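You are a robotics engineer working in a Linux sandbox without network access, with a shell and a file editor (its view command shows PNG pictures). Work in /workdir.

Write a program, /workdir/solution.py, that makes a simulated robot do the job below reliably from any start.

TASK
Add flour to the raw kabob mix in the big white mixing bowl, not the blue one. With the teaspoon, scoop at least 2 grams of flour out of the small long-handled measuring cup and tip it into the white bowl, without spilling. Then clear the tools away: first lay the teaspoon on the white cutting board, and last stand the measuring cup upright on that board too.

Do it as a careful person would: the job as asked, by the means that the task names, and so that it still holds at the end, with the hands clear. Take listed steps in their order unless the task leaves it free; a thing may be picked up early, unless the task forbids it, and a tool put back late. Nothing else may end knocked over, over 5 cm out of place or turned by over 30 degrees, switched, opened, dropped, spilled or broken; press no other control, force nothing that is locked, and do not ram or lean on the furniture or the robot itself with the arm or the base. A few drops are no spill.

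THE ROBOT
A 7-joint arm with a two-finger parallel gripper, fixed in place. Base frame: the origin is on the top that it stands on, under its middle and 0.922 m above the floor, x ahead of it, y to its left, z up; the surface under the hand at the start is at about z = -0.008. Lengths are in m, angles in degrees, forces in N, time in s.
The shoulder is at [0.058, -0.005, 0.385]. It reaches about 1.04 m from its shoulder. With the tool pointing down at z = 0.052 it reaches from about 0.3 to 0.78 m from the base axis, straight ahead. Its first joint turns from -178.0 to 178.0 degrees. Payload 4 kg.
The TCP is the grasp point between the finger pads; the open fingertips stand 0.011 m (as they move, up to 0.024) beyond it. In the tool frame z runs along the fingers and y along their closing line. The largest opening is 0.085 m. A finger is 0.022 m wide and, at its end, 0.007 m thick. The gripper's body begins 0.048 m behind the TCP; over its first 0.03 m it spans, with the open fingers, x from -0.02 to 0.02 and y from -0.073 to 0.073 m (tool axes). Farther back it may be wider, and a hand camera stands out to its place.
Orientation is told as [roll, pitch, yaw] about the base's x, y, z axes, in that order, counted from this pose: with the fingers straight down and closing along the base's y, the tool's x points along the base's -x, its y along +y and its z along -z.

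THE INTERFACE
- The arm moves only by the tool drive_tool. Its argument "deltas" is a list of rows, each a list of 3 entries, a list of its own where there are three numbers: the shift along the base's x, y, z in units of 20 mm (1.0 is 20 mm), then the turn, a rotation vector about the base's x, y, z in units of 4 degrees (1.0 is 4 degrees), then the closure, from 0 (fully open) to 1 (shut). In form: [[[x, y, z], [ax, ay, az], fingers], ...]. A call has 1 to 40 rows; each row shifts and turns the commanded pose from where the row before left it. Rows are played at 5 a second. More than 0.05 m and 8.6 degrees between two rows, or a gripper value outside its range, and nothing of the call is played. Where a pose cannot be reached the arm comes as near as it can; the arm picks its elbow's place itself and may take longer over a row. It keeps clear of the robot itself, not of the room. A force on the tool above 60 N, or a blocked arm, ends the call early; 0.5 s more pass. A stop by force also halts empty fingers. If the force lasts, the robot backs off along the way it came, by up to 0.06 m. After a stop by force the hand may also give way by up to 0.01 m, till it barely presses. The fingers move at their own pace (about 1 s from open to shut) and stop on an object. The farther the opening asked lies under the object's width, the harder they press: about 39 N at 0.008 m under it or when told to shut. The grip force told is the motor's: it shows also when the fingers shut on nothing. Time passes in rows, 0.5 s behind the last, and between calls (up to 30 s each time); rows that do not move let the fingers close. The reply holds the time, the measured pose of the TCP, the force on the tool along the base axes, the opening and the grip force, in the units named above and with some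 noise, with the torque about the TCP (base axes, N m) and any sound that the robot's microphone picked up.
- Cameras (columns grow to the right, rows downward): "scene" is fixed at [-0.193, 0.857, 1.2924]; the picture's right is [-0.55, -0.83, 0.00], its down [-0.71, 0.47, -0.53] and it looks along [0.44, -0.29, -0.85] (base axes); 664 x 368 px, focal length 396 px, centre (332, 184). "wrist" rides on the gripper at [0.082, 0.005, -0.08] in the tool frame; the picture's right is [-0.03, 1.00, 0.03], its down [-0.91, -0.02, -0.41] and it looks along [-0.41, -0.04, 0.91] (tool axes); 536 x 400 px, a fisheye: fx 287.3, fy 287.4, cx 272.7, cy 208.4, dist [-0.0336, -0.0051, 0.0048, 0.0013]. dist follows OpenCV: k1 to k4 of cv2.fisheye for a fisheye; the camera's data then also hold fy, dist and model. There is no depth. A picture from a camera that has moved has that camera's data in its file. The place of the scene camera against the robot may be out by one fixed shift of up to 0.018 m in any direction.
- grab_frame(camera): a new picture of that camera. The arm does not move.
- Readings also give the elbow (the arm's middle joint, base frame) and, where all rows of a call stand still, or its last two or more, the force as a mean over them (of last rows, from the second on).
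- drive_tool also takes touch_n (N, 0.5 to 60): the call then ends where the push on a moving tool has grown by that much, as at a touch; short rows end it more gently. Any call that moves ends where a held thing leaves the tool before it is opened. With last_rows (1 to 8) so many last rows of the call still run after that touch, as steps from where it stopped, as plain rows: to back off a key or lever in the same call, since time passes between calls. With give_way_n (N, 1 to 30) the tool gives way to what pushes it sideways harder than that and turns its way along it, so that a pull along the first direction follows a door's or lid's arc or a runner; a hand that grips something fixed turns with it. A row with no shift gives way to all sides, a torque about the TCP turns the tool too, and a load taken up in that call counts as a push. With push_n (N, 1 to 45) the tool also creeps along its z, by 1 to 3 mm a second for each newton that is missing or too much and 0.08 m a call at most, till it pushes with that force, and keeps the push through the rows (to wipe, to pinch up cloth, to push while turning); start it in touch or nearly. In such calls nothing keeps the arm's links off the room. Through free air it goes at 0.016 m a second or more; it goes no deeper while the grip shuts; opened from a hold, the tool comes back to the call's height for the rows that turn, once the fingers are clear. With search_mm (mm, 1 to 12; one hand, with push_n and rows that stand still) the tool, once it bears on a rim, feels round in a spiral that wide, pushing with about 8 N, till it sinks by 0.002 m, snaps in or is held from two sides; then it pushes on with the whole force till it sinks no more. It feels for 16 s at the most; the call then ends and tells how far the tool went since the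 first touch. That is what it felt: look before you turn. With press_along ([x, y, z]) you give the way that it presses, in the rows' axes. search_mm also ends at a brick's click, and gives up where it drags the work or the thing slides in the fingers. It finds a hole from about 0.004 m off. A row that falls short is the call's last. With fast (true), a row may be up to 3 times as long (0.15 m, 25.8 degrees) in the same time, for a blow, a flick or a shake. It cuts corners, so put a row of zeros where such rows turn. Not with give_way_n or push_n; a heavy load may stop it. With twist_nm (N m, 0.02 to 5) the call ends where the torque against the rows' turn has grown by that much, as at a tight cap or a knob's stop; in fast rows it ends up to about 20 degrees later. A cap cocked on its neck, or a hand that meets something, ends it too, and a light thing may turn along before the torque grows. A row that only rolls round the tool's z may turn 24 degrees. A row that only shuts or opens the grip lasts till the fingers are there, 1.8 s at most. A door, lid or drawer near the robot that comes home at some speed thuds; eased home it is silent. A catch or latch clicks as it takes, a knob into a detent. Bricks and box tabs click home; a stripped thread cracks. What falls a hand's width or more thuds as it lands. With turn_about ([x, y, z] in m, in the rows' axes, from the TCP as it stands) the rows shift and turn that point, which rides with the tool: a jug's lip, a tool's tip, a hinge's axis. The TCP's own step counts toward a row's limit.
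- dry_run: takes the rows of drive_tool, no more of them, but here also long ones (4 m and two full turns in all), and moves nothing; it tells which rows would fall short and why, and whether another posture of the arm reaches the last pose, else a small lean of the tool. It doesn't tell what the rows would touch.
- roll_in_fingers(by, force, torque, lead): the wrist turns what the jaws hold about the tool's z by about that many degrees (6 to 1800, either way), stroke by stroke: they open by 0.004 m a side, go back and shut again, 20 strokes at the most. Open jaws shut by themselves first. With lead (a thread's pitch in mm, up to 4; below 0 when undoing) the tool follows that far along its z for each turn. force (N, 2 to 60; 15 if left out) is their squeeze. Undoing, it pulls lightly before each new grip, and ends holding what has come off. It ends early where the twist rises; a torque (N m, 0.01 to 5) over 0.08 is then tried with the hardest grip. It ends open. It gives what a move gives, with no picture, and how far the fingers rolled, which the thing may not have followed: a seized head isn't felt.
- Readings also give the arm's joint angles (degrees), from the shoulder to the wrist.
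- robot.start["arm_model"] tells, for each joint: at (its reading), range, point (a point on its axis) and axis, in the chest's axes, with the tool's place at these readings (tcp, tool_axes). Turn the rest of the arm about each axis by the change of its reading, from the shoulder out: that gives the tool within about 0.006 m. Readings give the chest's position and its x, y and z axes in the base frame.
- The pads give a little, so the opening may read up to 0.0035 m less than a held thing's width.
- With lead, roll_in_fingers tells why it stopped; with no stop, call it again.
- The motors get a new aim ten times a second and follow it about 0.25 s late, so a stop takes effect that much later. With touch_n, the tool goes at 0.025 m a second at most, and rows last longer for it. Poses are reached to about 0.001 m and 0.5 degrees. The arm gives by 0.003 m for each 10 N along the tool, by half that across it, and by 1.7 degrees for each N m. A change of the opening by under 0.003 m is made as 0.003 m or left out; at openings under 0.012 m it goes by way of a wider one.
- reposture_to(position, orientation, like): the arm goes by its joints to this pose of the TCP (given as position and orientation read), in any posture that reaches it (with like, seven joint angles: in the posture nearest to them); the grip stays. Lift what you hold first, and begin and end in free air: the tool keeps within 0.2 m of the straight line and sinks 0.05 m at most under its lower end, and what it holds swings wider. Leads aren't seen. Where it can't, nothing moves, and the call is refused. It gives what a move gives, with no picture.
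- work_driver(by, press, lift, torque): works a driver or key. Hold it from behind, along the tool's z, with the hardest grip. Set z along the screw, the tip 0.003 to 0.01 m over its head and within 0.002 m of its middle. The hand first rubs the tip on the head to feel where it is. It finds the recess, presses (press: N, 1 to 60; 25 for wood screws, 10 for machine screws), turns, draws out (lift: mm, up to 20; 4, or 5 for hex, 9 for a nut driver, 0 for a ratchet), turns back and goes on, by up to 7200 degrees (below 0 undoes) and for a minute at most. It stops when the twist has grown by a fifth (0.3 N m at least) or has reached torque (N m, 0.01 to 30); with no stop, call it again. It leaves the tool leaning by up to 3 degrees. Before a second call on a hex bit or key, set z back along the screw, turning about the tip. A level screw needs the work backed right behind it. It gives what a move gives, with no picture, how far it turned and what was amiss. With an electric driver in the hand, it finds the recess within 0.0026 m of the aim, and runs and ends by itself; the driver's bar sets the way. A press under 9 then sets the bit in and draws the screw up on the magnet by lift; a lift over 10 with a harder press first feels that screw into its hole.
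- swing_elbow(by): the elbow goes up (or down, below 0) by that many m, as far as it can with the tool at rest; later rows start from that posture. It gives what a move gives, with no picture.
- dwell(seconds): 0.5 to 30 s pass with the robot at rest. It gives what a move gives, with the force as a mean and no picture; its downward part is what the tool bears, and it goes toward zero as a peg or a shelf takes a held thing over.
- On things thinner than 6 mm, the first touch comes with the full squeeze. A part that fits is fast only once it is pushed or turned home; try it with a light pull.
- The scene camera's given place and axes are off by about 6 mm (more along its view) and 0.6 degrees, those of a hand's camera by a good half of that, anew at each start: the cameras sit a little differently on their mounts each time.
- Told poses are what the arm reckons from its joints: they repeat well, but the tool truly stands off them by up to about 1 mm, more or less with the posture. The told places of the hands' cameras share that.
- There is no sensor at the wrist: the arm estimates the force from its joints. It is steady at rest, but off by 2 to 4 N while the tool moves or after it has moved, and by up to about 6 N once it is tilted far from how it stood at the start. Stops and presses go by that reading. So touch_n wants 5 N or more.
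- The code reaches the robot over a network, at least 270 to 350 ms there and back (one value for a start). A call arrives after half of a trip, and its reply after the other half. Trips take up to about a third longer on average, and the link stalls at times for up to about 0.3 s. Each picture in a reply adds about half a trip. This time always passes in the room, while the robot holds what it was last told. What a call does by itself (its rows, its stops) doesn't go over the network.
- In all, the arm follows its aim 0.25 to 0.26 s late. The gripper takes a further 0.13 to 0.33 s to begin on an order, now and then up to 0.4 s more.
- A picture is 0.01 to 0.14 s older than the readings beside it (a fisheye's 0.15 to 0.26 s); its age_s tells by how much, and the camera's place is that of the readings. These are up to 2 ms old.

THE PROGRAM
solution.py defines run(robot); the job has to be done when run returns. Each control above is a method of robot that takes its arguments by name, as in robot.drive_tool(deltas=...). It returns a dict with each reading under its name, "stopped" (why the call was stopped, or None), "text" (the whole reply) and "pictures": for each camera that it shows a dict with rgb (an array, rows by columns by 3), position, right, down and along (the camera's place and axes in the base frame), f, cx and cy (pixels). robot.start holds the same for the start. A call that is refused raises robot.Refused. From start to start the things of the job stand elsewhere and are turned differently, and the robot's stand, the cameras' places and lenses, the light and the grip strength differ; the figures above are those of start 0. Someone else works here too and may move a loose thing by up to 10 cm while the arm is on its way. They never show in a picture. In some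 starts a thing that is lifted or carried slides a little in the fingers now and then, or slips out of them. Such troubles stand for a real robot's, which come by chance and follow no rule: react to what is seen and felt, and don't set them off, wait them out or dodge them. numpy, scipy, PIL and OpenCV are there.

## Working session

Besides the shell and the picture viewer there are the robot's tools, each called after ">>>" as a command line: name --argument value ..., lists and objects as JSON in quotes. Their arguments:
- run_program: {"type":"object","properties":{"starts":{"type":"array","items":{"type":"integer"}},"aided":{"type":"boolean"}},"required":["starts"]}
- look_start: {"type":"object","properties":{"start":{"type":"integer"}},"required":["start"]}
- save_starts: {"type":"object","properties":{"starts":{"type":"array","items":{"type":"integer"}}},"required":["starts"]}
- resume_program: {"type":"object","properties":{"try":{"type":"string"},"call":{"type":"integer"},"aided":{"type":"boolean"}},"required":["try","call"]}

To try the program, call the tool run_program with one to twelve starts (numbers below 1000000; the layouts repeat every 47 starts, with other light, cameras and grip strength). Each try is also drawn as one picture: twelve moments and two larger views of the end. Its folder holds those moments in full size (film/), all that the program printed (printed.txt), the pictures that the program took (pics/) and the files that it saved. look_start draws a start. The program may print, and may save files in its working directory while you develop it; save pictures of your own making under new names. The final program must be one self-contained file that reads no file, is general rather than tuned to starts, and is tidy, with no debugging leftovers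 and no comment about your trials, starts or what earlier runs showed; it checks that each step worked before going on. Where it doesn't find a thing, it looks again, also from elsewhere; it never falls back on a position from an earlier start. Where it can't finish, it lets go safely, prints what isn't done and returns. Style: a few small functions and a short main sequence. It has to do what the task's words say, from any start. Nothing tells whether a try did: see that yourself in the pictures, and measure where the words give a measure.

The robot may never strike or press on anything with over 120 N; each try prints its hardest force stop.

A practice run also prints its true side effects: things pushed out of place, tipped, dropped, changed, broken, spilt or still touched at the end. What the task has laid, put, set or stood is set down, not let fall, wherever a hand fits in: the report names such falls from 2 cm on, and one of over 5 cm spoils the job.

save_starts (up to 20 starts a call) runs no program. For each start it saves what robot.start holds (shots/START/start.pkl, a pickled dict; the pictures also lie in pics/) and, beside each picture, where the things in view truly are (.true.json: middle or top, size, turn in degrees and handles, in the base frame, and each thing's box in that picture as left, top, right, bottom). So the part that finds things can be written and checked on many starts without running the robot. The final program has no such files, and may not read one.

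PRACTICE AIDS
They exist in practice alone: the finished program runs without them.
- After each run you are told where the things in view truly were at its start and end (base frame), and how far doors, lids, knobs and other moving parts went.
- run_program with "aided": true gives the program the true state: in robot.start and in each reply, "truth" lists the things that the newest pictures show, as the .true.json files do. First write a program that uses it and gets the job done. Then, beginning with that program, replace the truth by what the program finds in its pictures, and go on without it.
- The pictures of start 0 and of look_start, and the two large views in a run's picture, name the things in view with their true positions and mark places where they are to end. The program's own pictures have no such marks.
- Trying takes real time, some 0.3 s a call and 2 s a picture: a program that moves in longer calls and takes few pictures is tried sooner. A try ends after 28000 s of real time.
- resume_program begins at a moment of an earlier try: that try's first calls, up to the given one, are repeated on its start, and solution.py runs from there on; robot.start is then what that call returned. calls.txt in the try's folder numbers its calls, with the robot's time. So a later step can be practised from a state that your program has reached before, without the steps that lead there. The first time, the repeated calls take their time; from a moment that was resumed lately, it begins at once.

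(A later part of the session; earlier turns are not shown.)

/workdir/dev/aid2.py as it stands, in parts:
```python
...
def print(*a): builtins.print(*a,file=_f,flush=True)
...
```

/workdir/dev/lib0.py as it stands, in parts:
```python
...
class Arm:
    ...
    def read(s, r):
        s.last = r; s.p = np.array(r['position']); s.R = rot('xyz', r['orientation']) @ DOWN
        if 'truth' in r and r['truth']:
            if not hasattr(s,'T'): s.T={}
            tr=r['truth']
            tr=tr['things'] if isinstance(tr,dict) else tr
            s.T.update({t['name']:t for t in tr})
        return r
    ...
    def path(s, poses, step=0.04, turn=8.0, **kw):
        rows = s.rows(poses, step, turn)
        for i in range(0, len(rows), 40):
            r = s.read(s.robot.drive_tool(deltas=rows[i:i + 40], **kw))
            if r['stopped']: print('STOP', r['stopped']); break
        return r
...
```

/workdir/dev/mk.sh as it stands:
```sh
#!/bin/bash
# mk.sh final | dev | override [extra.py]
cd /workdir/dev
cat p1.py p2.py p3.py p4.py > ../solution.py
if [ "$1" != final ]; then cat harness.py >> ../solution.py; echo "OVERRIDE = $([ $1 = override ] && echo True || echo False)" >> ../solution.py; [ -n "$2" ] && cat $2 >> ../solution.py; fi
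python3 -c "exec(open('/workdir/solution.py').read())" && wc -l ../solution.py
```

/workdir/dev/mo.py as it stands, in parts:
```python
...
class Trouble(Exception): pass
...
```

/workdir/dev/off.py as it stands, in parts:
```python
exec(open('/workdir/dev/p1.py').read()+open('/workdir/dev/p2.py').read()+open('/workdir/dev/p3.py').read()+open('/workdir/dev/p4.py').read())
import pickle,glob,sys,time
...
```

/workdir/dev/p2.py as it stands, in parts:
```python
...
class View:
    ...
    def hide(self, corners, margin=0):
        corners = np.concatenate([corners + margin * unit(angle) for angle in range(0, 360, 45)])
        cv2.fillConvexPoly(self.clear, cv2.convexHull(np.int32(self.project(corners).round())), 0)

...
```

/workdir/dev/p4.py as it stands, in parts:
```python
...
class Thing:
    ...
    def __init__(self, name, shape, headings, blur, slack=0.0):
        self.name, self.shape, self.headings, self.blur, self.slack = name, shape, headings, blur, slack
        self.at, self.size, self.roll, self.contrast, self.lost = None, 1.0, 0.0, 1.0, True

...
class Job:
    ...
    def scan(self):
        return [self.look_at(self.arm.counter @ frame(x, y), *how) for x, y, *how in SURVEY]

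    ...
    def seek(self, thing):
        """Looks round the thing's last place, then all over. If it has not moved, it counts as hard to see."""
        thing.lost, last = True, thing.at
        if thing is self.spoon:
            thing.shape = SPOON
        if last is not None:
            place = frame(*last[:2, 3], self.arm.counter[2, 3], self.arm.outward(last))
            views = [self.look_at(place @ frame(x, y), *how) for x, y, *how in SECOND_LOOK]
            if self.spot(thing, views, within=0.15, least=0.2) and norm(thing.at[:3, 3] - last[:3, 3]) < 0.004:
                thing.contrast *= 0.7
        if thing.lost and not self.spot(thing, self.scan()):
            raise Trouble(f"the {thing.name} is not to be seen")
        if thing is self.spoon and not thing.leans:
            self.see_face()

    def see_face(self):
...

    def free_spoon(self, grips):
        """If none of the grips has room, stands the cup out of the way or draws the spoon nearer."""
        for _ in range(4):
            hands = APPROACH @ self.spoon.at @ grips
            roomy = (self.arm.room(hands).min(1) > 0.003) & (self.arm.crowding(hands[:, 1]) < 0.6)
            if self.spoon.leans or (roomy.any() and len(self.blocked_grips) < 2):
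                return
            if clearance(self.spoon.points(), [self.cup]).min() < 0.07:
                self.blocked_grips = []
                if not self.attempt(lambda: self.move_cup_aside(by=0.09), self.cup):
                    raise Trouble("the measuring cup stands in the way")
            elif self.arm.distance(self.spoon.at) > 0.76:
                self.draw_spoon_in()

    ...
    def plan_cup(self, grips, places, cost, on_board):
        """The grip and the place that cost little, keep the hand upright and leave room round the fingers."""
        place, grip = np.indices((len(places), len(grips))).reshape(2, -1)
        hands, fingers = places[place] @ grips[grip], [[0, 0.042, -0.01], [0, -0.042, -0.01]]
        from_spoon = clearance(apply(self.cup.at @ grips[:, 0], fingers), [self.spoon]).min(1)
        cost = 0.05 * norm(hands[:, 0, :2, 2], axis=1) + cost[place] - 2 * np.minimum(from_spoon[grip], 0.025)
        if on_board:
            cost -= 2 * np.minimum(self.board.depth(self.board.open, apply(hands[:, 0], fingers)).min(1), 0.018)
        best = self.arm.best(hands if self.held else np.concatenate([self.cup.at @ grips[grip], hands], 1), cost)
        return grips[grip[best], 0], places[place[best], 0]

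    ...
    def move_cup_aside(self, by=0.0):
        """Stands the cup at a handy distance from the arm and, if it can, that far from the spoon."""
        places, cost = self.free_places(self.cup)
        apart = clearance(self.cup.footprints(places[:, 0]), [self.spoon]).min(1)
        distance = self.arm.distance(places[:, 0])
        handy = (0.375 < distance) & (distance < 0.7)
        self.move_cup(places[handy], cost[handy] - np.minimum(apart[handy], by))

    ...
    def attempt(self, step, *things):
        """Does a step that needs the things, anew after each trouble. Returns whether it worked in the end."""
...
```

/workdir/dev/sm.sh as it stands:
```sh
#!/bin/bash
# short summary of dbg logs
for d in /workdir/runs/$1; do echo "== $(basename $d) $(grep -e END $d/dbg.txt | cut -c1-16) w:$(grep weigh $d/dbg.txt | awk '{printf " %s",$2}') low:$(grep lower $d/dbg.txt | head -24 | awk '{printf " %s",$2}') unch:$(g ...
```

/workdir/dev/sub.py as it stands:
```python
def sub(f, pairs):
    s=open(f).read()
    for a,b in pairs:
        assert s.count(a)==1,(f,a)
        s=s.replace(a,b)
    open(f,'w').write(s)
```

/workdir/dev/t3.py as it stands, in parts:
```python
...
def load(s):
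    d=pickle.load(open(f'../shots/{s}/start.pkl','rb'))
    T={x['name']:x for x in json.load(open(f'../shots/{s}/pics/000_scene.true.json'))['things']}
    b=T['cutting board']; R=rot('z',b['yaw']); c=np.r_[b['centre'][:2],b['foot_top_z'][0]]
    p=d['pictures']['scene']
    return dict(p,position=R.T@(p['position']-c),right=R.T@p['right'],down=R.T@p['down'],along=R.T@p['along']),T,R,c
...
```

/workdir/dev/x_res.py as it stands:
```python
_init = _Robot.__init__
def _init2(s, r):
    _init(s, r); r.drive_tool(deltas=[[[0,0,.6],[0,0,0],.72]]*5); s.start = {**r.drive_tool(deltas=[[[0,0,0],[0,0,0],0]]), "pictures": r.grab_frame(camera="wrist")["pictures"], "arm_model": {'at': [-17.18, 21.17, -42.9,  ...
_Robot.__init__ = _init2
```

View /workdir/dev/m.png

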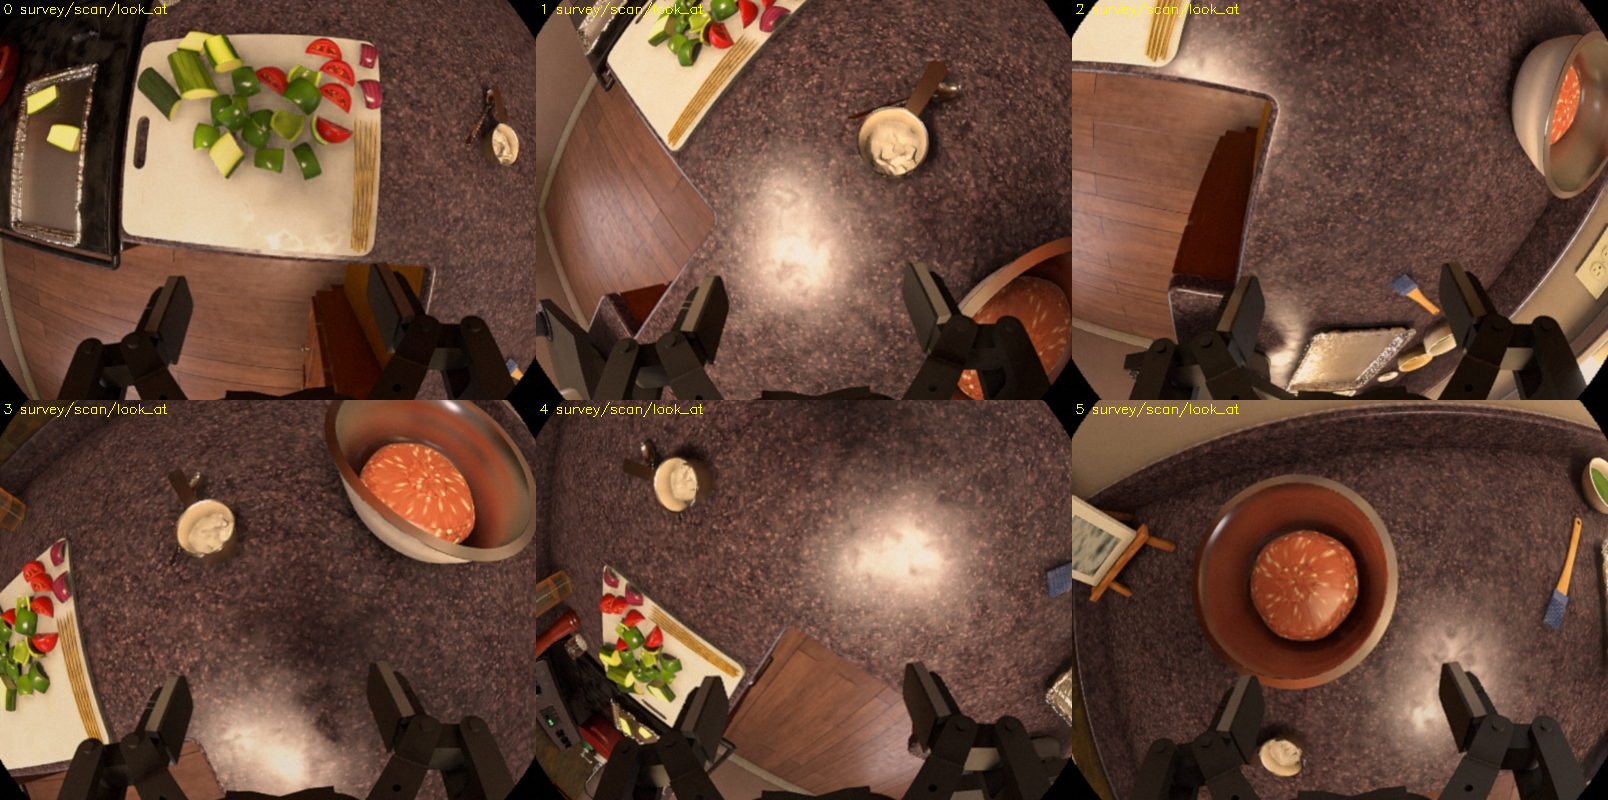

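```bash
cd /workdir/dev && cat > /tmp/e.py <<'E'
import sys; sys.path.insert(0,'/workdir/dev')
from sub import sub
sub('/workdir/dev/p4.py',[
('''                self.blocked_grips = []
                if not self.attempt(lambda: self.move_cup_aside(by=0.09), self.cup):
                    raise Trouble("the measuring cup stands in the way")
''','''                self.uncover_spoon()
'''),
('''    def free_spoon(self, grips):
''','''    def uncover_spoon(self):
        """Gets the cup away from a spoon that it hems in, or may hide."""
        self.blocked_grips = []
        if not self.attempt(lambda: self.move_cup_aside(by=0.07), self.bowl, self.cup):
            raise Trouble("the measuring cup stands in the way")

    def free_spoon(self, grips):
'''),
('that far from the spoon."""','that far from its place and the spoon."""'),
('[self.spoon]).min(1)\n        distance','[self.spoon, self.cup]).min(1)\n        distance'),
('''self.contrast, self.lost = None, 1.0, 0.0, 1.0, True''','''self.contrast, self.lost, self.misses = None, 1.0, 0.0, 1.0, True, 0'''),
('''self.scan()):
            raise Trouble(f"the {thing.name} is not to be seen")''','''self.scan()):
            thing.misses += 1
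            if thing is self.spoon and thing.misses == 2:
                self.uncover_spoon()
            raise Trouble(f"the {thing.name} is not to be seen")'''),
])
E
python3 /tmp/e.py; awk 'length>120' p?.py; python3 dry2.py '[(19,3),(44,4),(31,5),(20,6),(34,6),(20,8),(27,1),(27,2)]'; ./mk.sh dev x_res.py
```

```text
44 4 r 0.79 cup 0.133 bowl 0.408 cup aside
19 3 r 0.65 cup 0.080 bowl 0.290 cup aside
31 5 r 0.66 cup 0.091 bowl 0.296 cup aside
20 6 r 0.66 cup 0.068 bowl 0.275 cup aside
34 6 r 0.61 cup 0.123 bowl 0.385 cup aside
20 8 r 0.61 cup 0.109 bowl 0.281 cup aside
1222 ../solution.py
```

>>> resume_program --try "062_start315" --call 88

```text
start 315: the program ran to its end; ended at 921 s after 293 calls; force stops 0; side effects: none; picture: runs/064_start315/film.png
truly, at the start (base frame, m): teaspoon middle [0.467, 0.517, 0.003], turned 48.0 degrees; measuring cup of flour middle [0.615, 0.577, 0.018], turned 59.0 degrees; mixing bowl middle [0.761, 0.344, 0.053], turned -167.0 degrees; cutting board middle [0.244, 0.801, 0.001], turned -39.0 degrees; bamboo skewer middle [0.342, 0.636, 0.009], turned 51.0 degrees; bamboo skewer middle [0.338, 0.642, 0.009], turned 52.0 degrees; bamboo skewer middle [0.354, 0.629, 0.009], turned 50.0 degrees; bamboo skewer middle [0.351, 0.636, 0.009], turned 51.0 degrees; bamboo skewer middle [0.335, 0.649, 0.009], turned 53.0 degrees; piece of green pepper middle [0.293, 0.714, 0.018], turned -100.0 degrees; piece of green pepper middle [0.25, 0.746, 0.016], turned -41.0 degrees; piece of green pepper middle [0.328, 0.738, 0.019], turned -102.0 degrees; tomato wedge middle [0.349, 0.727, 0.02], turned 121.0 degrees
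truly, at the end (base frame, m): teaspoon middle [0.098, 0.756, 0.014], turned 142.0 degrees; measuring cup of flour middle [0.22, 0.653, 0.029], turned -55.0 degrees; mixing bowl middle [0.761, 0.344, 0.053], turned -167.0 degrees; cutting board middle [0.244, 0.801, 0.001], turned -39.0 degrees; piece of green pepper middle [0.25, 0.746, 0.016], turned -41.0 degrees; piece of green pepper middle [0.293, 0.714, 0.018], turned -100.0 degrees; short zucchini piece middle [0.206, 0.786, 0.02], turned -166.0 degrees; piece of green pepper middle [0.254, 0.786, 0.02], turned -74.0 degrees; piece of green pepper middle [0.244, 0.821, 0.026], turned -85.0 degrees; piece of green pepper middle [0.328, 0.738, 0.019], turned -102.0 degrees; piece of green pepper middle [0.3, 0.773, 0.016], turned -63.0 degrees; piece of green pepper middle [0.275, 0.796, 0.016], turned -14.0 degrees; bamboo skewer middle [0.335, 0.649, 0.009], turned 53.0 degrees; bamboo skewer middle [0.338, 0.642, 0.009], turned 52.0 degrees; piece of green pepper middle [0.193, 0.829, 0.015], turned -45.0 degrees; bamboo skewer middle [0.342, 0.636, 0.009], turned 51.0 degrees
```

```bash
cd /workdir/dev && ./sm.sh '064*' | head -20; grep "^#" ../runs/064_start315/dbg.txt | awk '{print $2}' | uniq -c | tr -s ' \n' ' '; echo; time timeout 500 python3 dry.py 'list(range(47))' '[0]' > d0.txt; grep -c . d0.txt; grep "FAIL\|REACH" d0.txt; echo "cup moved first in:"; awk '{n=gsub(/planup/,"planup"); if(n>2) print $1}' d0.txt
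```

```text
== 064_start315 END 921.0 4.2930 w: 2.56/0.01 1.73/0.17 low: 0.1 0.0 1.4 0.0 1.4 1.2 0.1 1.3 7.5 1.3 3.3 2.3 unch: 0.99 0.91 z: -0.0053 {}
 1    #5 survey/scan/look_at     spot teaspoon False [0.13 0.13 0.13] None 0
 1    #11 seek/scan/look_at     spot teaspoon False [0.16 0.16 0.16] None 0
 1    #11 seek/scan/look_at Trouble: the teaspoon is not to be seen
 1    #17 seek/scan/look_at     spot teaspoon False [0.15 0.14 0.14] None 0
 1    #22 move_cup_aside/move_cup/put_down Trouble: the teaspoon is not to be seen
 1    #35 take_spoon/straddle_spoon/insist     STOPPED drive_tool stopped in row 6: the held thing left the tool; the commanded pose is now the m
 1    #52 add_flour/scoop/insist     STOPPED drive_tool stopped in row 8: the held thing left the tool; the commanded pose is now the measured on
 6 survey/scan/look_at 12 seek/scan/look_at 2 get_ready/see_board/look_at 1 move_cup/reach_for/insist 1 move_cup_aside/move_cup/insist 1 move_cup_aside/move_cup/put_down 6 seek/scan/look_at 2 seek/see_face/look_at 1 take_spoon/reach_for/insist 1 take_spoon/level_spoon/insist 1 take_spoon/straddle_spoon/insist 1 take_spoon/level_spoon/insist 1 take_spoon/straddle_spoon/insist 3 get_ready/seek/look_at 2 seek/see_face/look_at 1 take_spoon/reach_for/insist 1 take_spoon/straddle_spoon/insist 1 attempt/add_flour/scoop 1 add_flour/scoop/insist 2 attempt/add_flour/pour 1 attempt/add_flour/scoop 1 add_flour/turn_spoon/put_down 1 take_spoon/reach_for/insist 1 take_spoon/straddle_spoon/insist 1 attempt/add_flour/scoop 1 add_flour/scoop/insist 3 get_ready/seek/look_at 1 take_spoon/reach_for/insist 1 take_spoon/straddle_spoon/insist 1 add_flour/turn_spoon/put_down 1 take_spoon/reach_for/insist 1 take_spoon/straddle_spoon/insist 1 attempt/add_flour/scoop 1 add_flour/scoop/insist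 2 attempt/add_flour/pour 2 attempt/lay_spoon/put_down 2 get_ready/see_board/look_at 1 move_cup/reach_for/insist 1 stand_cup/move_cup/insist 2 stand_cup/move_cup/put_down 
47
cup moved first in:
27
real	1m20.528s
user	2m35.580s
sys	0m1.693s
```

```bash
cd /workdir/dev && time timeout 560 python3 dry2.py 'range(47)' 'range(9,21)' > d2_new.txt; cat d2_new.txt
```

```text
19 9 r 0.62 cup 0.106 bowl 0.289 cup aside
11 11 r 0.72 cup 0.116 bowl 0.362 cup aside
26 11 r 0.81 cup 0.267 bowl 0.402 draw
30 11 r 0.58 cup 0.123 bowl 0.289 TOUCH 0
9 12 r 0.79 cup 0.176 bowl 0.453 draw
44 12 r 0.80 cup 0.113 bowl 0.392 cup aside
10 13 r 0.81 cup 0.246 bowl 0.459 draw
45 14 r 0.81 cup 0.277 bowl 0.504 draw
26 15 r 0.82 cup 0.250 bowl 0.347 draw
31 15 r 0.65 cup 0.096 bowl 0.323 TOUCH 2
10 16 r 0.79 cup 0.238 bowl 0.464 draw
44 16 r 0.77 cup 0.121 bowl 0.388 cup aside
12 17 r 0.82 cup 0.225 bowl 0.382 draw
9 18 r 0.82 cup 0.128 bowl 0.358 draw
13 18 r 0.40 cup 0.047 bowl 0.287 cup aside(FINGER 1)
7 19 r 0.67 cup 0.058 bowl 0.321 TOUCH 1
8 19 r 0.80 cup 0.210 bowl 0.460 draw
21 19 r 0.65 cup 0.046 bowl 0.269 cup aside
9 20 r 0.84 cup 0.198 bowl 0.463 draw draw
real	5m3.034s
user	9m55.945s
sys	0m4.576s
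```

```bash
cd /workdir && dev/mk.sh final && cp solution.py dev/final_v3.py && awk 'length>120' solution.py | wc -l && tail -16 solution.py
```

```text
1134 ../solution.py
0
                self.arm.rise()


def run(robot):
    job = Job(robot)
    if not job.attempt(job.survey):
        print("Not done: the whole job")
        return
    job.attempt(job.make_room, job.bowl, job.cup, job.spoon)
    if not job.attempt(job.add_flour, job.bowl, job.cup, job.spoon):
        print("Not done: adding the flour")
    if not job.attempt(job.lay_spoon, job.spoon):
        print("Not done: laying the teaspoon on the board")
    if not job.attempt(job.stand_cup, job.cup):
        print("Not done: standing the cup on the board")
    job.withdraw()
```

>>> run_program --starts '[317,318,319,320,321,322,323,324,325,326,327,328]'

```text
start 317: the program ran to its end; ended at 659 s after 264 calls; force stops 0; side effects: none; picture: runs/065_start317/film.png
truly, at the start (base frame, m): teaspoon middle [0.479, 0.293, 0.002], turned 91.0 degrees; measuring cup of flour middle [0.655, 0.385, 0.017], turned 54.0 degrees; mixing bowl middle [0.754, 0.06, 0.053], turned -13.0 degrees; cutting board middle [0.37, 0.742, 0.0], turned -47.0 degrees
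truly, at the end (base frame, m): teaspoon middle [0.21, 0.738, 0.013], turned 131.0 degrees; measuring cup of flour middle [0.329, 0.618, 0.029], turned -48.0 degrees; mixing bowl middle [0.754, 0.06, 0.053], turned -13.0 degrees; cutting board middle [0.37, 0.742, 0.0], turned -47.0 degrees; piece of green pepper middle [0.37, 0.686, 0.015], turned -50.0 degrees; short zucchini piece middle [0.33, 0.735, 0.019], turned -175.0 degrees; piece of green pepper middle [0.378, 0.725, 0.02], turned -83.0 degrees; piece of green pepper middle [0.409, 0.647, 0.017], turned -109.0 degrees; piece of green pepper middle [0.373, 0.76, 0.026], turned -96.0 degrees; piece of green pepper middle [0.401, 0.731, 0.015], turned -23.0 degrees; piece of green pepper middle [0.423, 0.704, 0.015], turned -73.0 degrees; piece of green pepper middle [0.322, 0.78, 0.014], turned -54.0 degrees; piece of green pepper middle [0.447, 0.664, 0.018], turned -112.0 degrees; piece of green pepper middle [0.388, 0.77, 0.021], turned -134.0 degrees; piece of green pepper middle [0.371, 0.792, 0.017], turned -120.0 degrees; tomato wedge middle [0.467, 0.649, 0.02], turned 113.0 degrees
Trouble: stopped in row 8: the held thing left the tool; the commanded pose is now the measured one
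Trouble: stopped in row 5: the held thing left the tool; the commanded pose is now the measured one
Trouble: stopped in row 26: the held thing left the tool; the commanded pose is now the measured one

start 318: the program ran to its end; ended at 318 s after 119 calls; force stops 0; side effects: none; picture: runs/065_start318/film.png
truly, at the start (base frame, m): teaspoon middle [0.576, 0.323, 0.001], turned 106.0 degrees; measuring cup of flour middle [0.692, 0.37, 0.016], turned 136.0 degrees; mixing bowl middle [0.784, 0.111, 0.05], turned 76.0 degrees; cutting board middle [0.422, 0.718, -0.001], turned -52.0 degrees; pillar candle middle [0.744, -0.221, 0.359], turned -7.0 degrees; pastry brush middle [0.47, -0.093, -0.001], turned 95.0 degrees; potted orchid middle [0.864, -0.138, 0.495], turned -73.0 degrees; bowl of cilantro chutney middle [0.453, -0.29, 0.023], turned -52.0 degrees; raw kabob mix middle [0.784, 0.11, 0.019]; oil dish middle [0.355, -0.387, 0.015], turned -32.0 degrees
truly, at the end (base frame, m): teaspoon middle [0.28, 0.721, 0.012], turned 114.0 degrees; measuring cup of flour middle [0.398, 0.596, 0.027], turned 106.0 degrees; mixing bowl middle [0.784, 0.111, 0.05], turned 76.0 degrees; cutting board middle [0.422, 0.718, -0.001], turned -52.0 degrees; piece of green pepper middle [0.452, 0.626, 0.016], turned -113.0 degrees; bamboo skewer middle [0.478, 0.555, 0.007], turned 40.0 degrees; bamboo skewer middle [0.48, 0.548, 0.007], turned 39.0 degrees; bamboo skewer middle [0.482, 0.541, 0.007], turned 38.0 degrees; bamboo skewer middle [0.491, 0.539, 0.007], turned 37.0 degrees; bamboo skewer middle [0.493, 0.532, 0.007], turned 37.0 degrees; piece of green pepper middle [0.418, 0.665, 0.013], turned -54.0 degrees; piece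 of green pepper middle [0.488, 0.639, 0.016], turned -116.0 degrees; tomato wedge middle [0.506, 0.624, 0.018], turned 108.0 degrees; piece of green pepper middle [0.432, 0.699, 0.019], turned -82.0 degrees; piece of green pepper middle [0.469, 0.678, 0.013], turned -77.0 degrees; short zucchini piece middle [0.384, 0.714, 0.018], turned -179.0 degrees

start 319: the program ran to its end; ended at 272 s after 93 calls; force stops 0; side effects: none; picture: runs/065_start319/film.png
truly, at the start (base frame, m): teaspoon middle [0.449, 0.25, 0.002], turned 158.0 degrees; measuring cup of flour middle [0.636, 0.306, 0.018], turned 59.0 degrees; mixing bowl middle [0.829, 0.142, 0.054], turned 114.0 degrees; cutting board middle [0.35, 0.735, 0.001], turned -47.0 degrees; piece of green pepper middle [0.351, 0.679, 0.015], turned -48.0 degrees; short zucchini piece middle [0.31, 0.728, 0.019], turned -174.0 degrees; piece of green pepper middle [0.392, 0.639, 0.019], turned -108.0 degrees; bamboo skewer middle [0.429, 0.565, 0.009], turned 45.0 degrees; piece of green pepper middle [0.359, 0.718, 0.02], turned -83.0 degrees; bamboo skewer middle [0.432, 0.558, 0.009], turned 44.0 degrees; bamboo skewer middle [0.435, 0.55, 0.009], turned 43.0 degrees; bamboo skewer middle [0.444, 0.549, 0.009], turned 42.0 degrees; bamboo skewer middle [0.447, 0.542, 0.009], turned 41.0 degrees; piece of green pepper middle [0.299, 0.773, 0.015], turned -56.0 degrees; piece of green pepper middle [0.352, 0.754, 0.027], turned -94.0 degrees; piece of green pepper middle [0.429, 0.655, 0.019], turned -111.0 degrees
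truly, at the end (base frame, m): teaspoon middle [0.188, 0.74, 0.014], turned 113.0 degrees; measuring cup of flour middle [0.316, 0.612, 0.029], turned -46.0 degrees; mixing bowl middle [0.829, 0.142, 0.054], turned 114.0 degrees; cutting board middle [0.35, 0.735, 0.001], turned -47.0 degrees; piece of green pepper middle [0.351, 0.679, 0.015], turned -48.0 degrees; short zucchini piece middle [0.31, 0.728, 0.019], turned -174.0 degrees; piece of green pepper middle [0.392, 0.639, 0.019], turned -108.0 degrees; piece of green pepper middle [0.359, 0.718, 0.02], turned -83.0 degrees; piece of green pepper middle [0.352, 0.754, 0.027], turned -94.0 degrees; piece of green pepper middle [0.382, 0.724, 0.015], turned -22.0 degrees; piece of green pepper middle [0.405, 0.697, 0.015], turned -72.0 degrees; piece of green pepper middle [0.429, 0.655, 0.019], turned -111.0 degrees; piece of green pepper middle [0.299, 0.773, 0.015], turned -56.0 degrees; piece of green pepper middle [0.368, 0.763, 0.022], turned -131.0 degrees; piece of green pepper middle [0.349, 0.785, 0.018], turned -119.0 degrees; tomato wedge middle [0.45, 0.64, 0.02], turned 113.0 degrees

start 320: the program ran to its end; ended at 280 s after 94 calls; force stops 0; side effects: none; picture: runs/065_start320/film.png
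truly, at the start (base frame, m): teaspoon middle [0.349, 0.305, 0.003], turned 114.0 degrees; measuring cup of flour middle [0.545, 0.445, 0.018], turned 134.0 degrees; mixing bowl middle [0.687, 0.151, 0.053], turned -26.0 degrees; cutting board middle [0.237, 0.746, 0.001], turned -42.0 degrees; bamboo skewer middle [0.333, 0.569, 0.009], turned 46.0 degrees; bamboo skewer middle [0.33, 0.576, 0.009], turned 47.0 degrees; bamboo skewer middle [0.321, 0.576, 0.009], turned 48.0 degrees; bamboo skewer middle [0.318, 0.583, 0.009], turned 49.0 degrees; bamboo skewer middle [0.315, 0.589, 0.009], turned 49.0 degrees; raw kabob mix middle [0.687, 0.152, 0.021]; pastry brush middle [0.427, -0.093, 0.001], turned 144.0 degrees
truly, at the end (base frame, m): teaspoon middle [0.077, 0.723, 0.014], turned 128.0 degrees; measuring cup of flour middle [0.192, 0.624, 0.03], turned -42.0 degrees; mixing bowl middle [0.687, 0.151, 0.053], turned -26.0 degrees; cutting board middle [0.237, 0.746, 0.001], turned -42.0 degrees; short zucchini piece middle [0.198, 0.733, 0.02], turned -170.0 degrees; piece of green pepper middle [0.239, 0.691, 0.016], turned -45.0 degrees; piece of green pepper middle [0.244, 0.731, 0.021], turned -77.0 degrees; piece of green pepper middle [0.279, 0.657, 0.018], turned -104.0 degrees; piece of green pepper middle [0.237, 0.766, 0.027], turned -88.0 degrees; piece of green pepper middle [0.188, 0.778, 0.015], turned -49.0 degrees; piece of green pepper middle [0.267, 0.739, 0.016], turned -18.0 degrees; piece of green pepper middle [0.291, 0.715, 0.016], turned -67.0 degrees; piece of green pepper middle [0.315, 0.678, 0.019], turned -106.0 degrees; piece of green pepper middle [0.254, 0.777, 0.022], turned -129.0 degrees; piece of green pepper middle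 [0.235, 0.795, 0.018], turned -115.0 degrees; bamboo skewer middle [0.315, 0.589, 0.009], turned 49.0 degrees

start 321: the program ran to its end; ended at 358 s after 130 calls; force stops 0; side effects: none; picture: runs/065_start321/film.png
truly, at the start (base frame, m): teaspoon middle [0.433, 0.415, -0.001], turned -36.0 degrees; measuring cup of flour middle [0.571, 0.436, 0.014], turned -118.0 degrees; mixing bowl middle [0.524, 0.166, 0.049], turned -126.0 degrees; cutting board middle [0.246, 0.748, -0.002], turned -40.0 degrees; bamboo skewer middle [0.361, 0.574, 0.006], turned 48.0 degrees; bamboo skewer middle [0.348, 0.581, 0.006], turned 50.0 degrees; bamboo skewer middle [0.357, 0.581, 0.006], turned 49.0 degrees; bamboo skewer middle [0.345, 0.588, 0.006], turned 51.0 degrees; bamboo skewer middle [0.341, 0.594, 0.006], turned 52.0 degrees; piece of green pepper middle [0.297, 0.66, 0.015], turned -101.0 degrees; tomato wedge middle [0.352, 0.668, 0.018], turned 120.0 degrees; piece of green pepper middle [0.331, 0.681, 0.016], turned -104.0 degrees; piece of red onion middle [0.437, 0.676, 0.012], turned 60.0 degrees; piece of green pepper middle [0.254, 0.695, 0.012], turned -42.0 degrees; tomato wedge middle [0.392, 0.706, 0.018], turned -72.0 degrees; piece of green pepper middle [0.303, 0.717, 0.012], turned -65.0 degrees
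truly, at the end (base frame, m): teaspoon middle [0.09, 0.736, 0.011], turned 140.0 degrees; measuring cup of flour middle [0.215, 0.634, 0.026], turned -41.0 degrees; mixing bowl middle [0.524, 0.166, 0.049], turned -126.0 degrees; cutting board middle [0.246, 0.748, -0.002], turned -40.0 degrees; short zucchini piece middle [0.209, 0.737, 0.016], turned -167.0 degrees; piece of green pepper middle [0.254, 0.695, 0.012], turned -42.0 degrees; piece of green pepper middle [0.259, 0.732, 0.018], turned -73.0 degrees; piece of green pepper middle [0.247, 0.765, 0.025], turned -85.0 degrees; piece of green pepper middle [0.297, 0.66, 0.015], turned -101.0 degrees; piece of green pepper middle [0.277, 0.74, 0.013], turned -15.0 degrees; piece of green pepper middle [0.191, 0.779, 0.012], turned -48.0 degrees; piece of green pepper middle [0.258, 0.776, 0.019], turned -127.0 degrees; piece of green pepper middle [0.303, 0.717, 0.012], turned -65.0 degrees; piece of green pepper middle [0.331, 0.681, 0.016], turned -104.0 degrees; piece of green pepper middle [0.239, 0.795, 0.015], turned -112.0 degrees; tomato wedge middle [0.352, 0.668, 0.018], turned 120.0 degrees
Trouble: the teaspoon is not where it was

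start 322: the program ran to its end; ended at 262 s after 93 calls; force stops 0; side effects: none; picture: runs/065_start322/film.png
truly, at the start (base frame, m): teaspoon middle [0.492, 0.367, 0.004], turned 8.0 degrees; measuring cup of flour middle [0.598, 0.314, 0.019], turned 75.0 degrees; mixing bowl middle [0.876, 0.198, 0.055], turned -91.0 degrees; cutting board middle [0.321, 0.739, 0.003], turned -44.0 degrees; bamboo skewer middle [0.415, 0.555, 0.011], turned 44.0 degrees; bamboo skewer middle [0.412, 0.562, 0.011], turned 45.0 degrees; bamboo skewer middle [0.403, 0.563, 0.011], turned 46.0 degrees; bamboo skewer middle [0.4, 0.57, 0.011], turned 47.0 degrees; bamboo skewer middle [0.397, 0.577, 0.011], turned 48.0 degrees
truly, at the end (base frame, m): teaspoon middle [0.156, 0.729, 0.016], turned 127.0 degrees; measuring cup of flour middle [0.278, 0.618, 0.031], turned -44.0 degrees; mixing bowl middle [0.876, 0.198, 0.055], turned -91.0 degrees; cutting board middle [0.321, 0.739, 0.003], turned -44.0 degrees; short zucchini piece middle [0.281, 0.728, 0.021], turned -172.0 degrees; piece of green pepper middle [0.322, 0.683, 0.017], turned -47.0 degrees; piece of green pepper middle [0.329, 0.723, 0.022], turned -79.0 degrees; piece of green pepper middle [0.362, 0.647, 0.02], turned -106.0 degrees; piece of green pepper middle [0.323, 0.758, 0.027], turned -92.0 degrees; piece of green pepper middle [0.351, 0.73, 0.018], turned -20.0 degrees; piece of green pepper middle [0.272, 0.773, 0.017], turned -51.0 degrees; piece of green pepper middle [0.375, 0.705, 0.017], turned -69.0 degrees; piece of green pepper middle [0.399, 0.667, 0.021], turned -108.0 degrees; piece of green pepper middle [0.34, 0.768, 0.022], turned -128.0 degrees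; piece of green pepper middle [0.32, 0.788, 0.02], turned -117.0 degrees; bamboo skewer middle [0.397, 0.577, 0.011], turned 48.0 degrees

start 323: the program ran to its end; ended at 441 s after 156 calls; force stops 0; side effects: none; picture: runs/065_start323/film.png
truly, at the start (base frame, m): teaspoon middle [0.571, 0.527, 0.007], turned 80.0 degrees; measuring cup of flour middle [0.506, 0.302, 0.022], turned -119.0 degrees; mixing bowl middle [0.688, 0.095, 0.058], turned 68.0 degrees; cutting board middle [0.312, 0.781, 0.005], turned -45.0 degrees; bamboo skewer middle [0.408, 0.596, 0.013], turned 44.0 degrees; bamboo skewer middle [0.396, 0.603, 0.013], turned 45.0 degrees; bamboo skewer middle [0.405, 0.603, 0.013], turned 44.0 degrees; bamboo skewer middle [0.393, 0.611, 0.013], turned 46.0 degrees; bamboo skewer middle [0.39, 0.618, 0.013], turned 47.0 degrees; piece of green pepper middle [0.354, 0.688, 0.023], turned -106.0 degrees; tomato wedge middle [0.411, 0.694, 0.025], turned 115.0 degrees; piece of green pepper middle [0.391, 0.708, 0.022], turned -109.0 degrees; piece of green pepper middle [0.313, 0.726, 0.019], turned -47.0 degrees; piece of red onion middle [0.499, 0.697, 0.019], turned 55.0 degrees; tomato wedge middle [0.457, 0.73, 0.025], turned -77.0 degrees; piece of green pepper middle [0.366, 0.746, 0.02], turned -70.0 degrees
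truly, at the end (base frame, m): teaspoon middle [0.15, 0.778, 0.018], turned 128.0 degrees; measuring cup of flour middle [0.291, 0.634, 0.033], turned -60.0 degrees; mixing bowl middle [0.688, 0.095, 0.058], turned 68.0 degrees; cutting board middle [0.312, 0.781, 0.005], turned -45.0 degrees; piece of green pepper middle [0.313, 0.726, 0.019], turned -47.0 degrees; piece of green pepper middle [0.354, 0.688, 0.023], turned -106.0 degrees; short zucchini piece middle [0.272, 0.772, 0.024], turned -172.0 degrees; piece of green pepper middle [0.32, 0.765, 0.024], turned -81.0 degrees; piece of green pepper middle [0.391, 0.708, 0.022], turned -109.0 degrees; piece of green pepper middle [0.366, 0.746, 0.02], turned -70.0 degrees; piece of green pepper middle [0.311, 0.8, 0.031], turned -91.0 degrees; piece of green pepper middle [0.343, 0.772, 0.02], turned -20.0 degrees; bamboo skewer middle [0.39, 0.618, 0.013], turned 47.0 degrees; bamboo skewer middle [0.393, 0.611, 0.013], turned 46.0 degrees; tomato wedge middle [0.411, 0.694, 0.025], turned 115.0 degrees; bamboo skewer middle [0.396, 0.603, 0.013], turned 45.0 degrees
Trouble: the teaspoon is not where it was

start 324: the program ran to its end; ended at 458 s after 171 calls; force stops 0; side effects: none; picture: runs/065_start324/film.png
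truly, at the start (base frame, m): teaspoon middle [0.541, 0.54, -0.002], turned -57.0 degrees; measuring cup of flour middle [0.513, 0.402, 0.013], turned -171.0 degrees; mixing bowl middle [0.653, 0.137, 0.047], turned -26.0 degrees; cutting board middle [0.266, 0.761, -0.003], turned -40.0 degrees; raw kabob mix middle [0.653, 0.137, 0.016]; pastry brush middle [0.427, -0.045, -0.004], turned 140.0 degrees; pillar candle middle [0.747, -0.12, 0.356], turned -27.0 degrees; potted orchid middle [0.856, 0.027, 0.486], turned -56.0 degrees
truly, at the end (base frame, m): teaspoon middle [0.112, 0.744, 0.01], turned 131.0 degrees; measuring cup of flour middle [0.24, 0.641, 0.024], turned -56.0 degrees; mixing bowl middle [0.653, 0.137, 0.047], turned -26.0 degrees; cutting board middle [0.266, 0.761, -0.003], turned -40.0 degrees; piece of green pepper middle [0.271, 0.708, 0.011], turned -42.0 degrees; short zucchini piece middle [0.228, 0.748, 0.015], turned -167.0 degrees; piece of green pepper middle [0.275, 0.746, 0.016], turned -75.0 degrees; piece of green pepper middle [0.313, 0.675, 0.013], turned -101.0 degrees; piece of green pepper middle [0.265, 0.781, 0.021], turned -86.0 degrees; piece of green pepper middle [0.296, 0.755, 0.011], turned -15.0 degrees; piece of green pepper middle [0.321, 0.732, 0.011], turned -65.0 degrees; piece of green pepper middle [0.216, 0.791, 0.01], turned -46.0 degrees; piece of green pepper middle [0.348, 0.697, 0.014], turned -104.0 degrees; piece of green pepper middle [0.282, 0.791, 0.015], turned -123.0 degrees; piece of green pepper middle [0.26, 0.809, 0.013], turned -112.0 degrees; tomato wedge middle [0.369, 0.685, 0.015], turned 120.0 degrees
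Trouble: the teaspoon is not where it was
Trouble: stopped in row 12: the held thing left the tool; the commanded pose is now the measured one

start 325: the program ran to its end; ended at 395 s after 155 calls; force stops 0; side effects: none; picture: runs/065_start325/film.png
truly, at the start (base frame, m): teaspoon middle [0.471, 0.48, 0.0], turned 42.0 degrees; measuring cup of flour middle [0.62, 0.505, 0.016], turned 66.0 degrees; mixing bowl middle [0.637, 0.159, 0.052], turned -122.0 degrees; cutting board middle [0.259, 0.771, -0.001], turned -40.0 degrees; bamboo skewer middle [0.369, 0.594, 0.007], turned 48.0 degrees; bamboo skewer middle [0.356, 0.6, 0.007], turned 50.0 degrees; bamboo skewer middle [0.365, 0.6, 0.007], turned 49.0 degrees; bamboo skewer middle [0.353, 0.607, 0.007], turned 51.0 degrees; bamboo skewer middle [0.349, 0.614, 0.007], turned 52.0 degrees; piece of green pepper middle [0.307, 0.682, 0.015], turned -101.0 degrees
truly, at the end (base frame, m): teaspoon middle [0.102, 0.738, 0.012], turned 122.0 degrees; measuring cup of flour middle [0.181, 0.701, 0.028], turned 126.0 degrees; mixing bowl middle [0.637, 0.159, 0.052], turned -122.0 degrees; cutting board middle [0.259, 0.771, -0.001], turned -40.0 degrees; piece of green pepper middle [0.264, 0.715, 0.013], turned -42.0 degrees; short zucchini piece middle [0.219, 0.757, 0.018], turned -167.0 degrees; piece of green pepper middle [0.269, 0.755, 0.019], turned -75.0 degrees; piece of green pepper middle [0.307, 0.682, 0.015], turned -101.0 degrees; piece of green pepper middle [0.259, 0.791, 0.026], turned -87.0 degrees; piece of green pepper middle [0.29, 0.765, 0.014], turned -15.0 degrees; piece of green pepper middle [0.207, 0.802, 0.013], turned -46.0 degrees;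 piece of green pepper middle [0.316, 0.741, 0.014], turned -65.0 degrees; piece of green pepper middle [0.273, 0.802, 0.02], turned -127.0 degrees; piece of green pepper middle [0.343, 0.706, 0.016], turned -104.0 degrees; piece of green pepper middle [0.254, 0.821, 0.015], turned -112.0 degrees; tomato wedge middle [0.365, 0.693, 0.019], turned 120.0 degrees
Trouble: the teaspoon is not where it was

start 326: the program ran to its end; ended at 327 s after 130 calls; force stops 0; side effects: none; picture: runs/065_start326/film.png
truly, at the start (base frame, m): teaspoon middle [0.537, 0.649, 0.005], turned -103.0 degrees; measuring cup of flour middle [0.609, 0.537, 0.019], turned 143.0 degrees; mixing bowl middle [0.648, 0.229, 0.054], turned -43.0 degrees; cutting board middle [0.311, 0.861, 0.003], turned -40.0 degrees; raw kabob mix middle [0.648, 0.23, 0.023]; pastry brush middle [0.494, 0.093, 0.003], turned 102.0 degrees
truly, at the end (base frame, m): teaspoon middle [0.206, 0.832, 0.016], turned 105.0 degrees; measuring cup of flour middle [0.3, 0.734, 0.031], turned 135.0 degrees; mixing bowl middle [0.648, 0.229, 0.054], turned -43.0 degrees; cutting board middle [0.311, 0.861, 0.003], turned -40.0 degrees; piece of green pepper middle [0.357, 0.779, 0.02], turned -101.0 degrees; bamboo skewer middle [0.395, 0.716, 0.011], turned 52.0 degrees; bamboo skewer middle [0.398, 0.71, 0.011], turned 51.0 degrees; bamboo skewer middle [0.402, 0.704, 0.011], turned 50.0 degrees; piece of green pepper middle [0.316, 0.81, 0.017], turned -42.0 degrees; bamboo skewer middle [0.41, 0.704, 0.011], turned 49.0 degrees; bamboo skewer middle [0.413, 0.697, 0.011], turned 48.0 degrees; piece of green pepper middle [0.389, 0.799, 0.021], turned -104.0 degrees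; tomato wedge middle [0.409, 0.788, 0.022], turned 120.0 degrees; piece of green pepper middle [0.323, 0.845, 0.023], turned -71.0 degrees; piece of green pepper middle [0.363, 0.833, 0.017], turned -67.0 degrees; short zucchini piece middle [0.275, 0.849, 0.021], turned -167.0 degrees
truly, parts that move: cutlery drawer slides from 0 (shut) to 323 (open) mm: 63.6 at the start, 63.6 to 63.6 on the way, 63.6 at the end
Trouble: the teaspoon is not where it was

start 327: the program ran to its end; ended at 401 s after 149 calls; force stops 0; side effects: none; picture: runs/065_start327/film.png
truly, at the start (base frame, m): teaspoon middle [0.501, 0.557, 0.002], turned -28.0 degrees; measuring cup of flour middle [0.548, 0.392, 0.017], turned 19.0 degrees; mixing bowl middle [0.78, 0.22, 0.053], turned -4.0 degrees; cutting board middle [0.239, 0.76, 0.0], turned -41.0 degrees; pastry brush middle [0.415, -0.053, 0.0], turned 122.0 degrees; raw kabob mix middle [0.78, 0.22, 0.021]; pillar candle middle [0.748, -0.171, 0.376], turned 12.0 degrees; potted orchid middle [0.867, -0.029, 0.514], turned -34.0 degrees
truly, at the end (base frame, m): teaspoon middle [0.093, 0.736, 0.013], turned 157.0 degrees; measuring cup of flour middle [0.204, 0.641, 0.029], turned -27.0 degrees; mixing bowl middle [0.78, 0.22, 0.053], turned -4.0 degrees; cutting board middle [0.239, 0.76, 0.0], turned -41.0 degrees; piece of green pepper middle [0.242, 0.704, 0.015], turned -44.0 degrees; short zucchini piece middle [0.199, 0.746, 0.019], turned -169.0 degrees; piece of green pepper middle [0.283, 0.671, 0.018], turned -102.0 degrees; piece of green pepper middle [0.246, 0.745, 0.02], turned -74.0 degrees; piece of green pepper middle [0.237, 0.779, 0.027], turned -83.0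 degrees; piece of green pepper middle [0.269, 0.755, 0.015], turned -16.0 degrees; piece of green pepper middle [0.187, 0.791, 0.014], turned -49.0 degrees; piece of green pepper middle [0.294, 0.73, 0.014], turned -66.0 degrees; piece of green pepper middle [0.319, 0.694, 0.018], turned -105.0 degrees; piece of green pepper middle [0.256, 0.793, 0.023], turned -126.0 degrees; piece of green pepper middle [0.235, 0.808, 0.017], turned -113.0 degrees; bamboo skewer middle [0.322, 0.603, 0.008], turned 51.0 degrees
Trouble: the teaspoon is not where it was

start 328: the program ran to its end; ended at 327 s after 119 calls; force stops 0; side effects: none; picture: runs/065_start328/film.png
truly, at the start (base frame, m): teaspoon middle [0.488, 0.468, 0.005], turned -107.0 degrees; measuring cup of flour middle [0.557, 0.349, 0.02], turned -133.0 degrees; mixing bowl middle [0.709, 0.146, 0.054], turned 139.0 degrees; cutting board middle [0.255, 0.708, 0.004], turned -42.0 degrees; bamboo skewer middle [0.35, 0.537, 0.012], turned 46.0 degrees; bamboo skewer middle [0.347, 0.544, 0.012], turned 47.0 degrees; bamboo skewer middle [0.338, 0.544, 0.012], turned 48.0 degrees; bamboo skewer middle [0.335, 0.55, 0.012], turned 49.0 degrees; bamboo skewer middle [0.332, 0.557, 0.012], turned 50.0 degrees; piece of green pepper middle [0.296, 0.622, 0.02], turned -103.0 degrees; tomato wedge middle [0.351, 0.631, 0.024], turned 118.0 degrees; piece of green pepper middle [0.33, 0.644, 0.022], turned -106.0 degrees
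truly, at the end (base frame, m): teaspoon middle [0.113, 0.671, 0.017], turned 137.0 degrees; measuring cup of flour middle [0.187, 0.63, 0.032], turned 138.0 degrees; mixing bowl middle [0.709, 0.146, 0.054], turned 139.0 degrees; cutting board middle [0.255, 0.708, 0.004], turned -42.0 degrees; piece of green pepper middle [0.257, 0.655, 0.018], turned -45.0 degrees; piece of green pepper middle [0.296, 0.622, 0.02], turned -103.0 degrees; short zucchini piece middle [0.217, 0.695, 0.022], turned -170.0 degrees; piece of green pepper middle [0.262, 0.694, 0.023], turned -76.0 degrees; piece of green pepper middle [0.255, 0.726, 0.029], turned -86.0 degrees; piece of green pepper middle [0.33, 0.644, 0.022], turned -106.0 degrees; piece of green pepper middle [0.307, 0.678, 0.018], turned -67.0 degrees; piece of green pepper middle [0.284, 0.702, 0.018], turned -18.0 degrees; piece of green pepper middle [0.208, 0.738, 0.018], turned -48.0 degrees; piece of green pepper middle [0.272, 0.738, 0.024], turned -128.0 degrees; bamboo skewer middle [0.332, 0.557, 0.012], turned 50.0 degrees; tomato wedge middle [0.351, 0.631, 0.024], turned 118.0 degrees
```

```bash
cd /workdir; cat > dev/pours.py <<'E'
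import glob, json, cv2, numpy as np
B={317:(.754,.06),318:(.784,.111),319:(.829,.142),320:(.687,.151),321:(.524,.166),322:(.876,.198),323:(.688,.095),324:(.653,.137),325:(.637,.159),326:(.648,.229),327:(.78,.22),328:(.709,.146)}
rows=[];ends=[]
for n,b in B.items():
    ims=[]; fs=sorted(glob.glob(f'/workdir/runs/065_start{n}/pics/*wrist.png'))
    for f in fs[7:]:
        j=json.load(open(f[:-4]+'.json')); p=np.array(j['position'])
        if np.hypot(*(p[:2]-b))<.1 and p[2]<.33:
            im=cv2.resize(cv2.imread(f)[40:300,140:400],(240,240)); cv2.putText(im,f"{n} {f.split('/')[-1][:3]}",(3,15),0,.5,(0,255,255),1); ims.append(im)
    print(n,len(fs),open(f'/workdir/runs/065_start{n}/calls.txt').read().count('grab_frame'),len(ims))
    rows+=ims
    e=cv2.imread(f'/workdir/runs/065_start{n}/film.png')[600:]; l=cv2.imread(fs[-1]); cv2.putText(l,str(n),(5,25),0,.8,(0,255,255),2); ends.append(l)
while len(rows)%8: rows.append(0*rows[0])
cv2.imwrite('/workdir/dev/m.png',np.vstack([np.hstack(rows[i:i+8]) for i in range(0,len(rows),8)]))
cv2.imwrite('/workdir/dev/m2.png',np.vstack([np.hstack(ends[i:i+4]) for i in range(0,12,4)]))
E
python3 dev/pours.py
```

```text
317 62 62 4
318 31 31 4
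319 27 27 4
320 27 27 4
321 35 35 4
322 27 27 4
323 45 45 10
324 45 45 4
325 38 38 4
326 34 34 2
327 39 39 4
328 31 31 4
```

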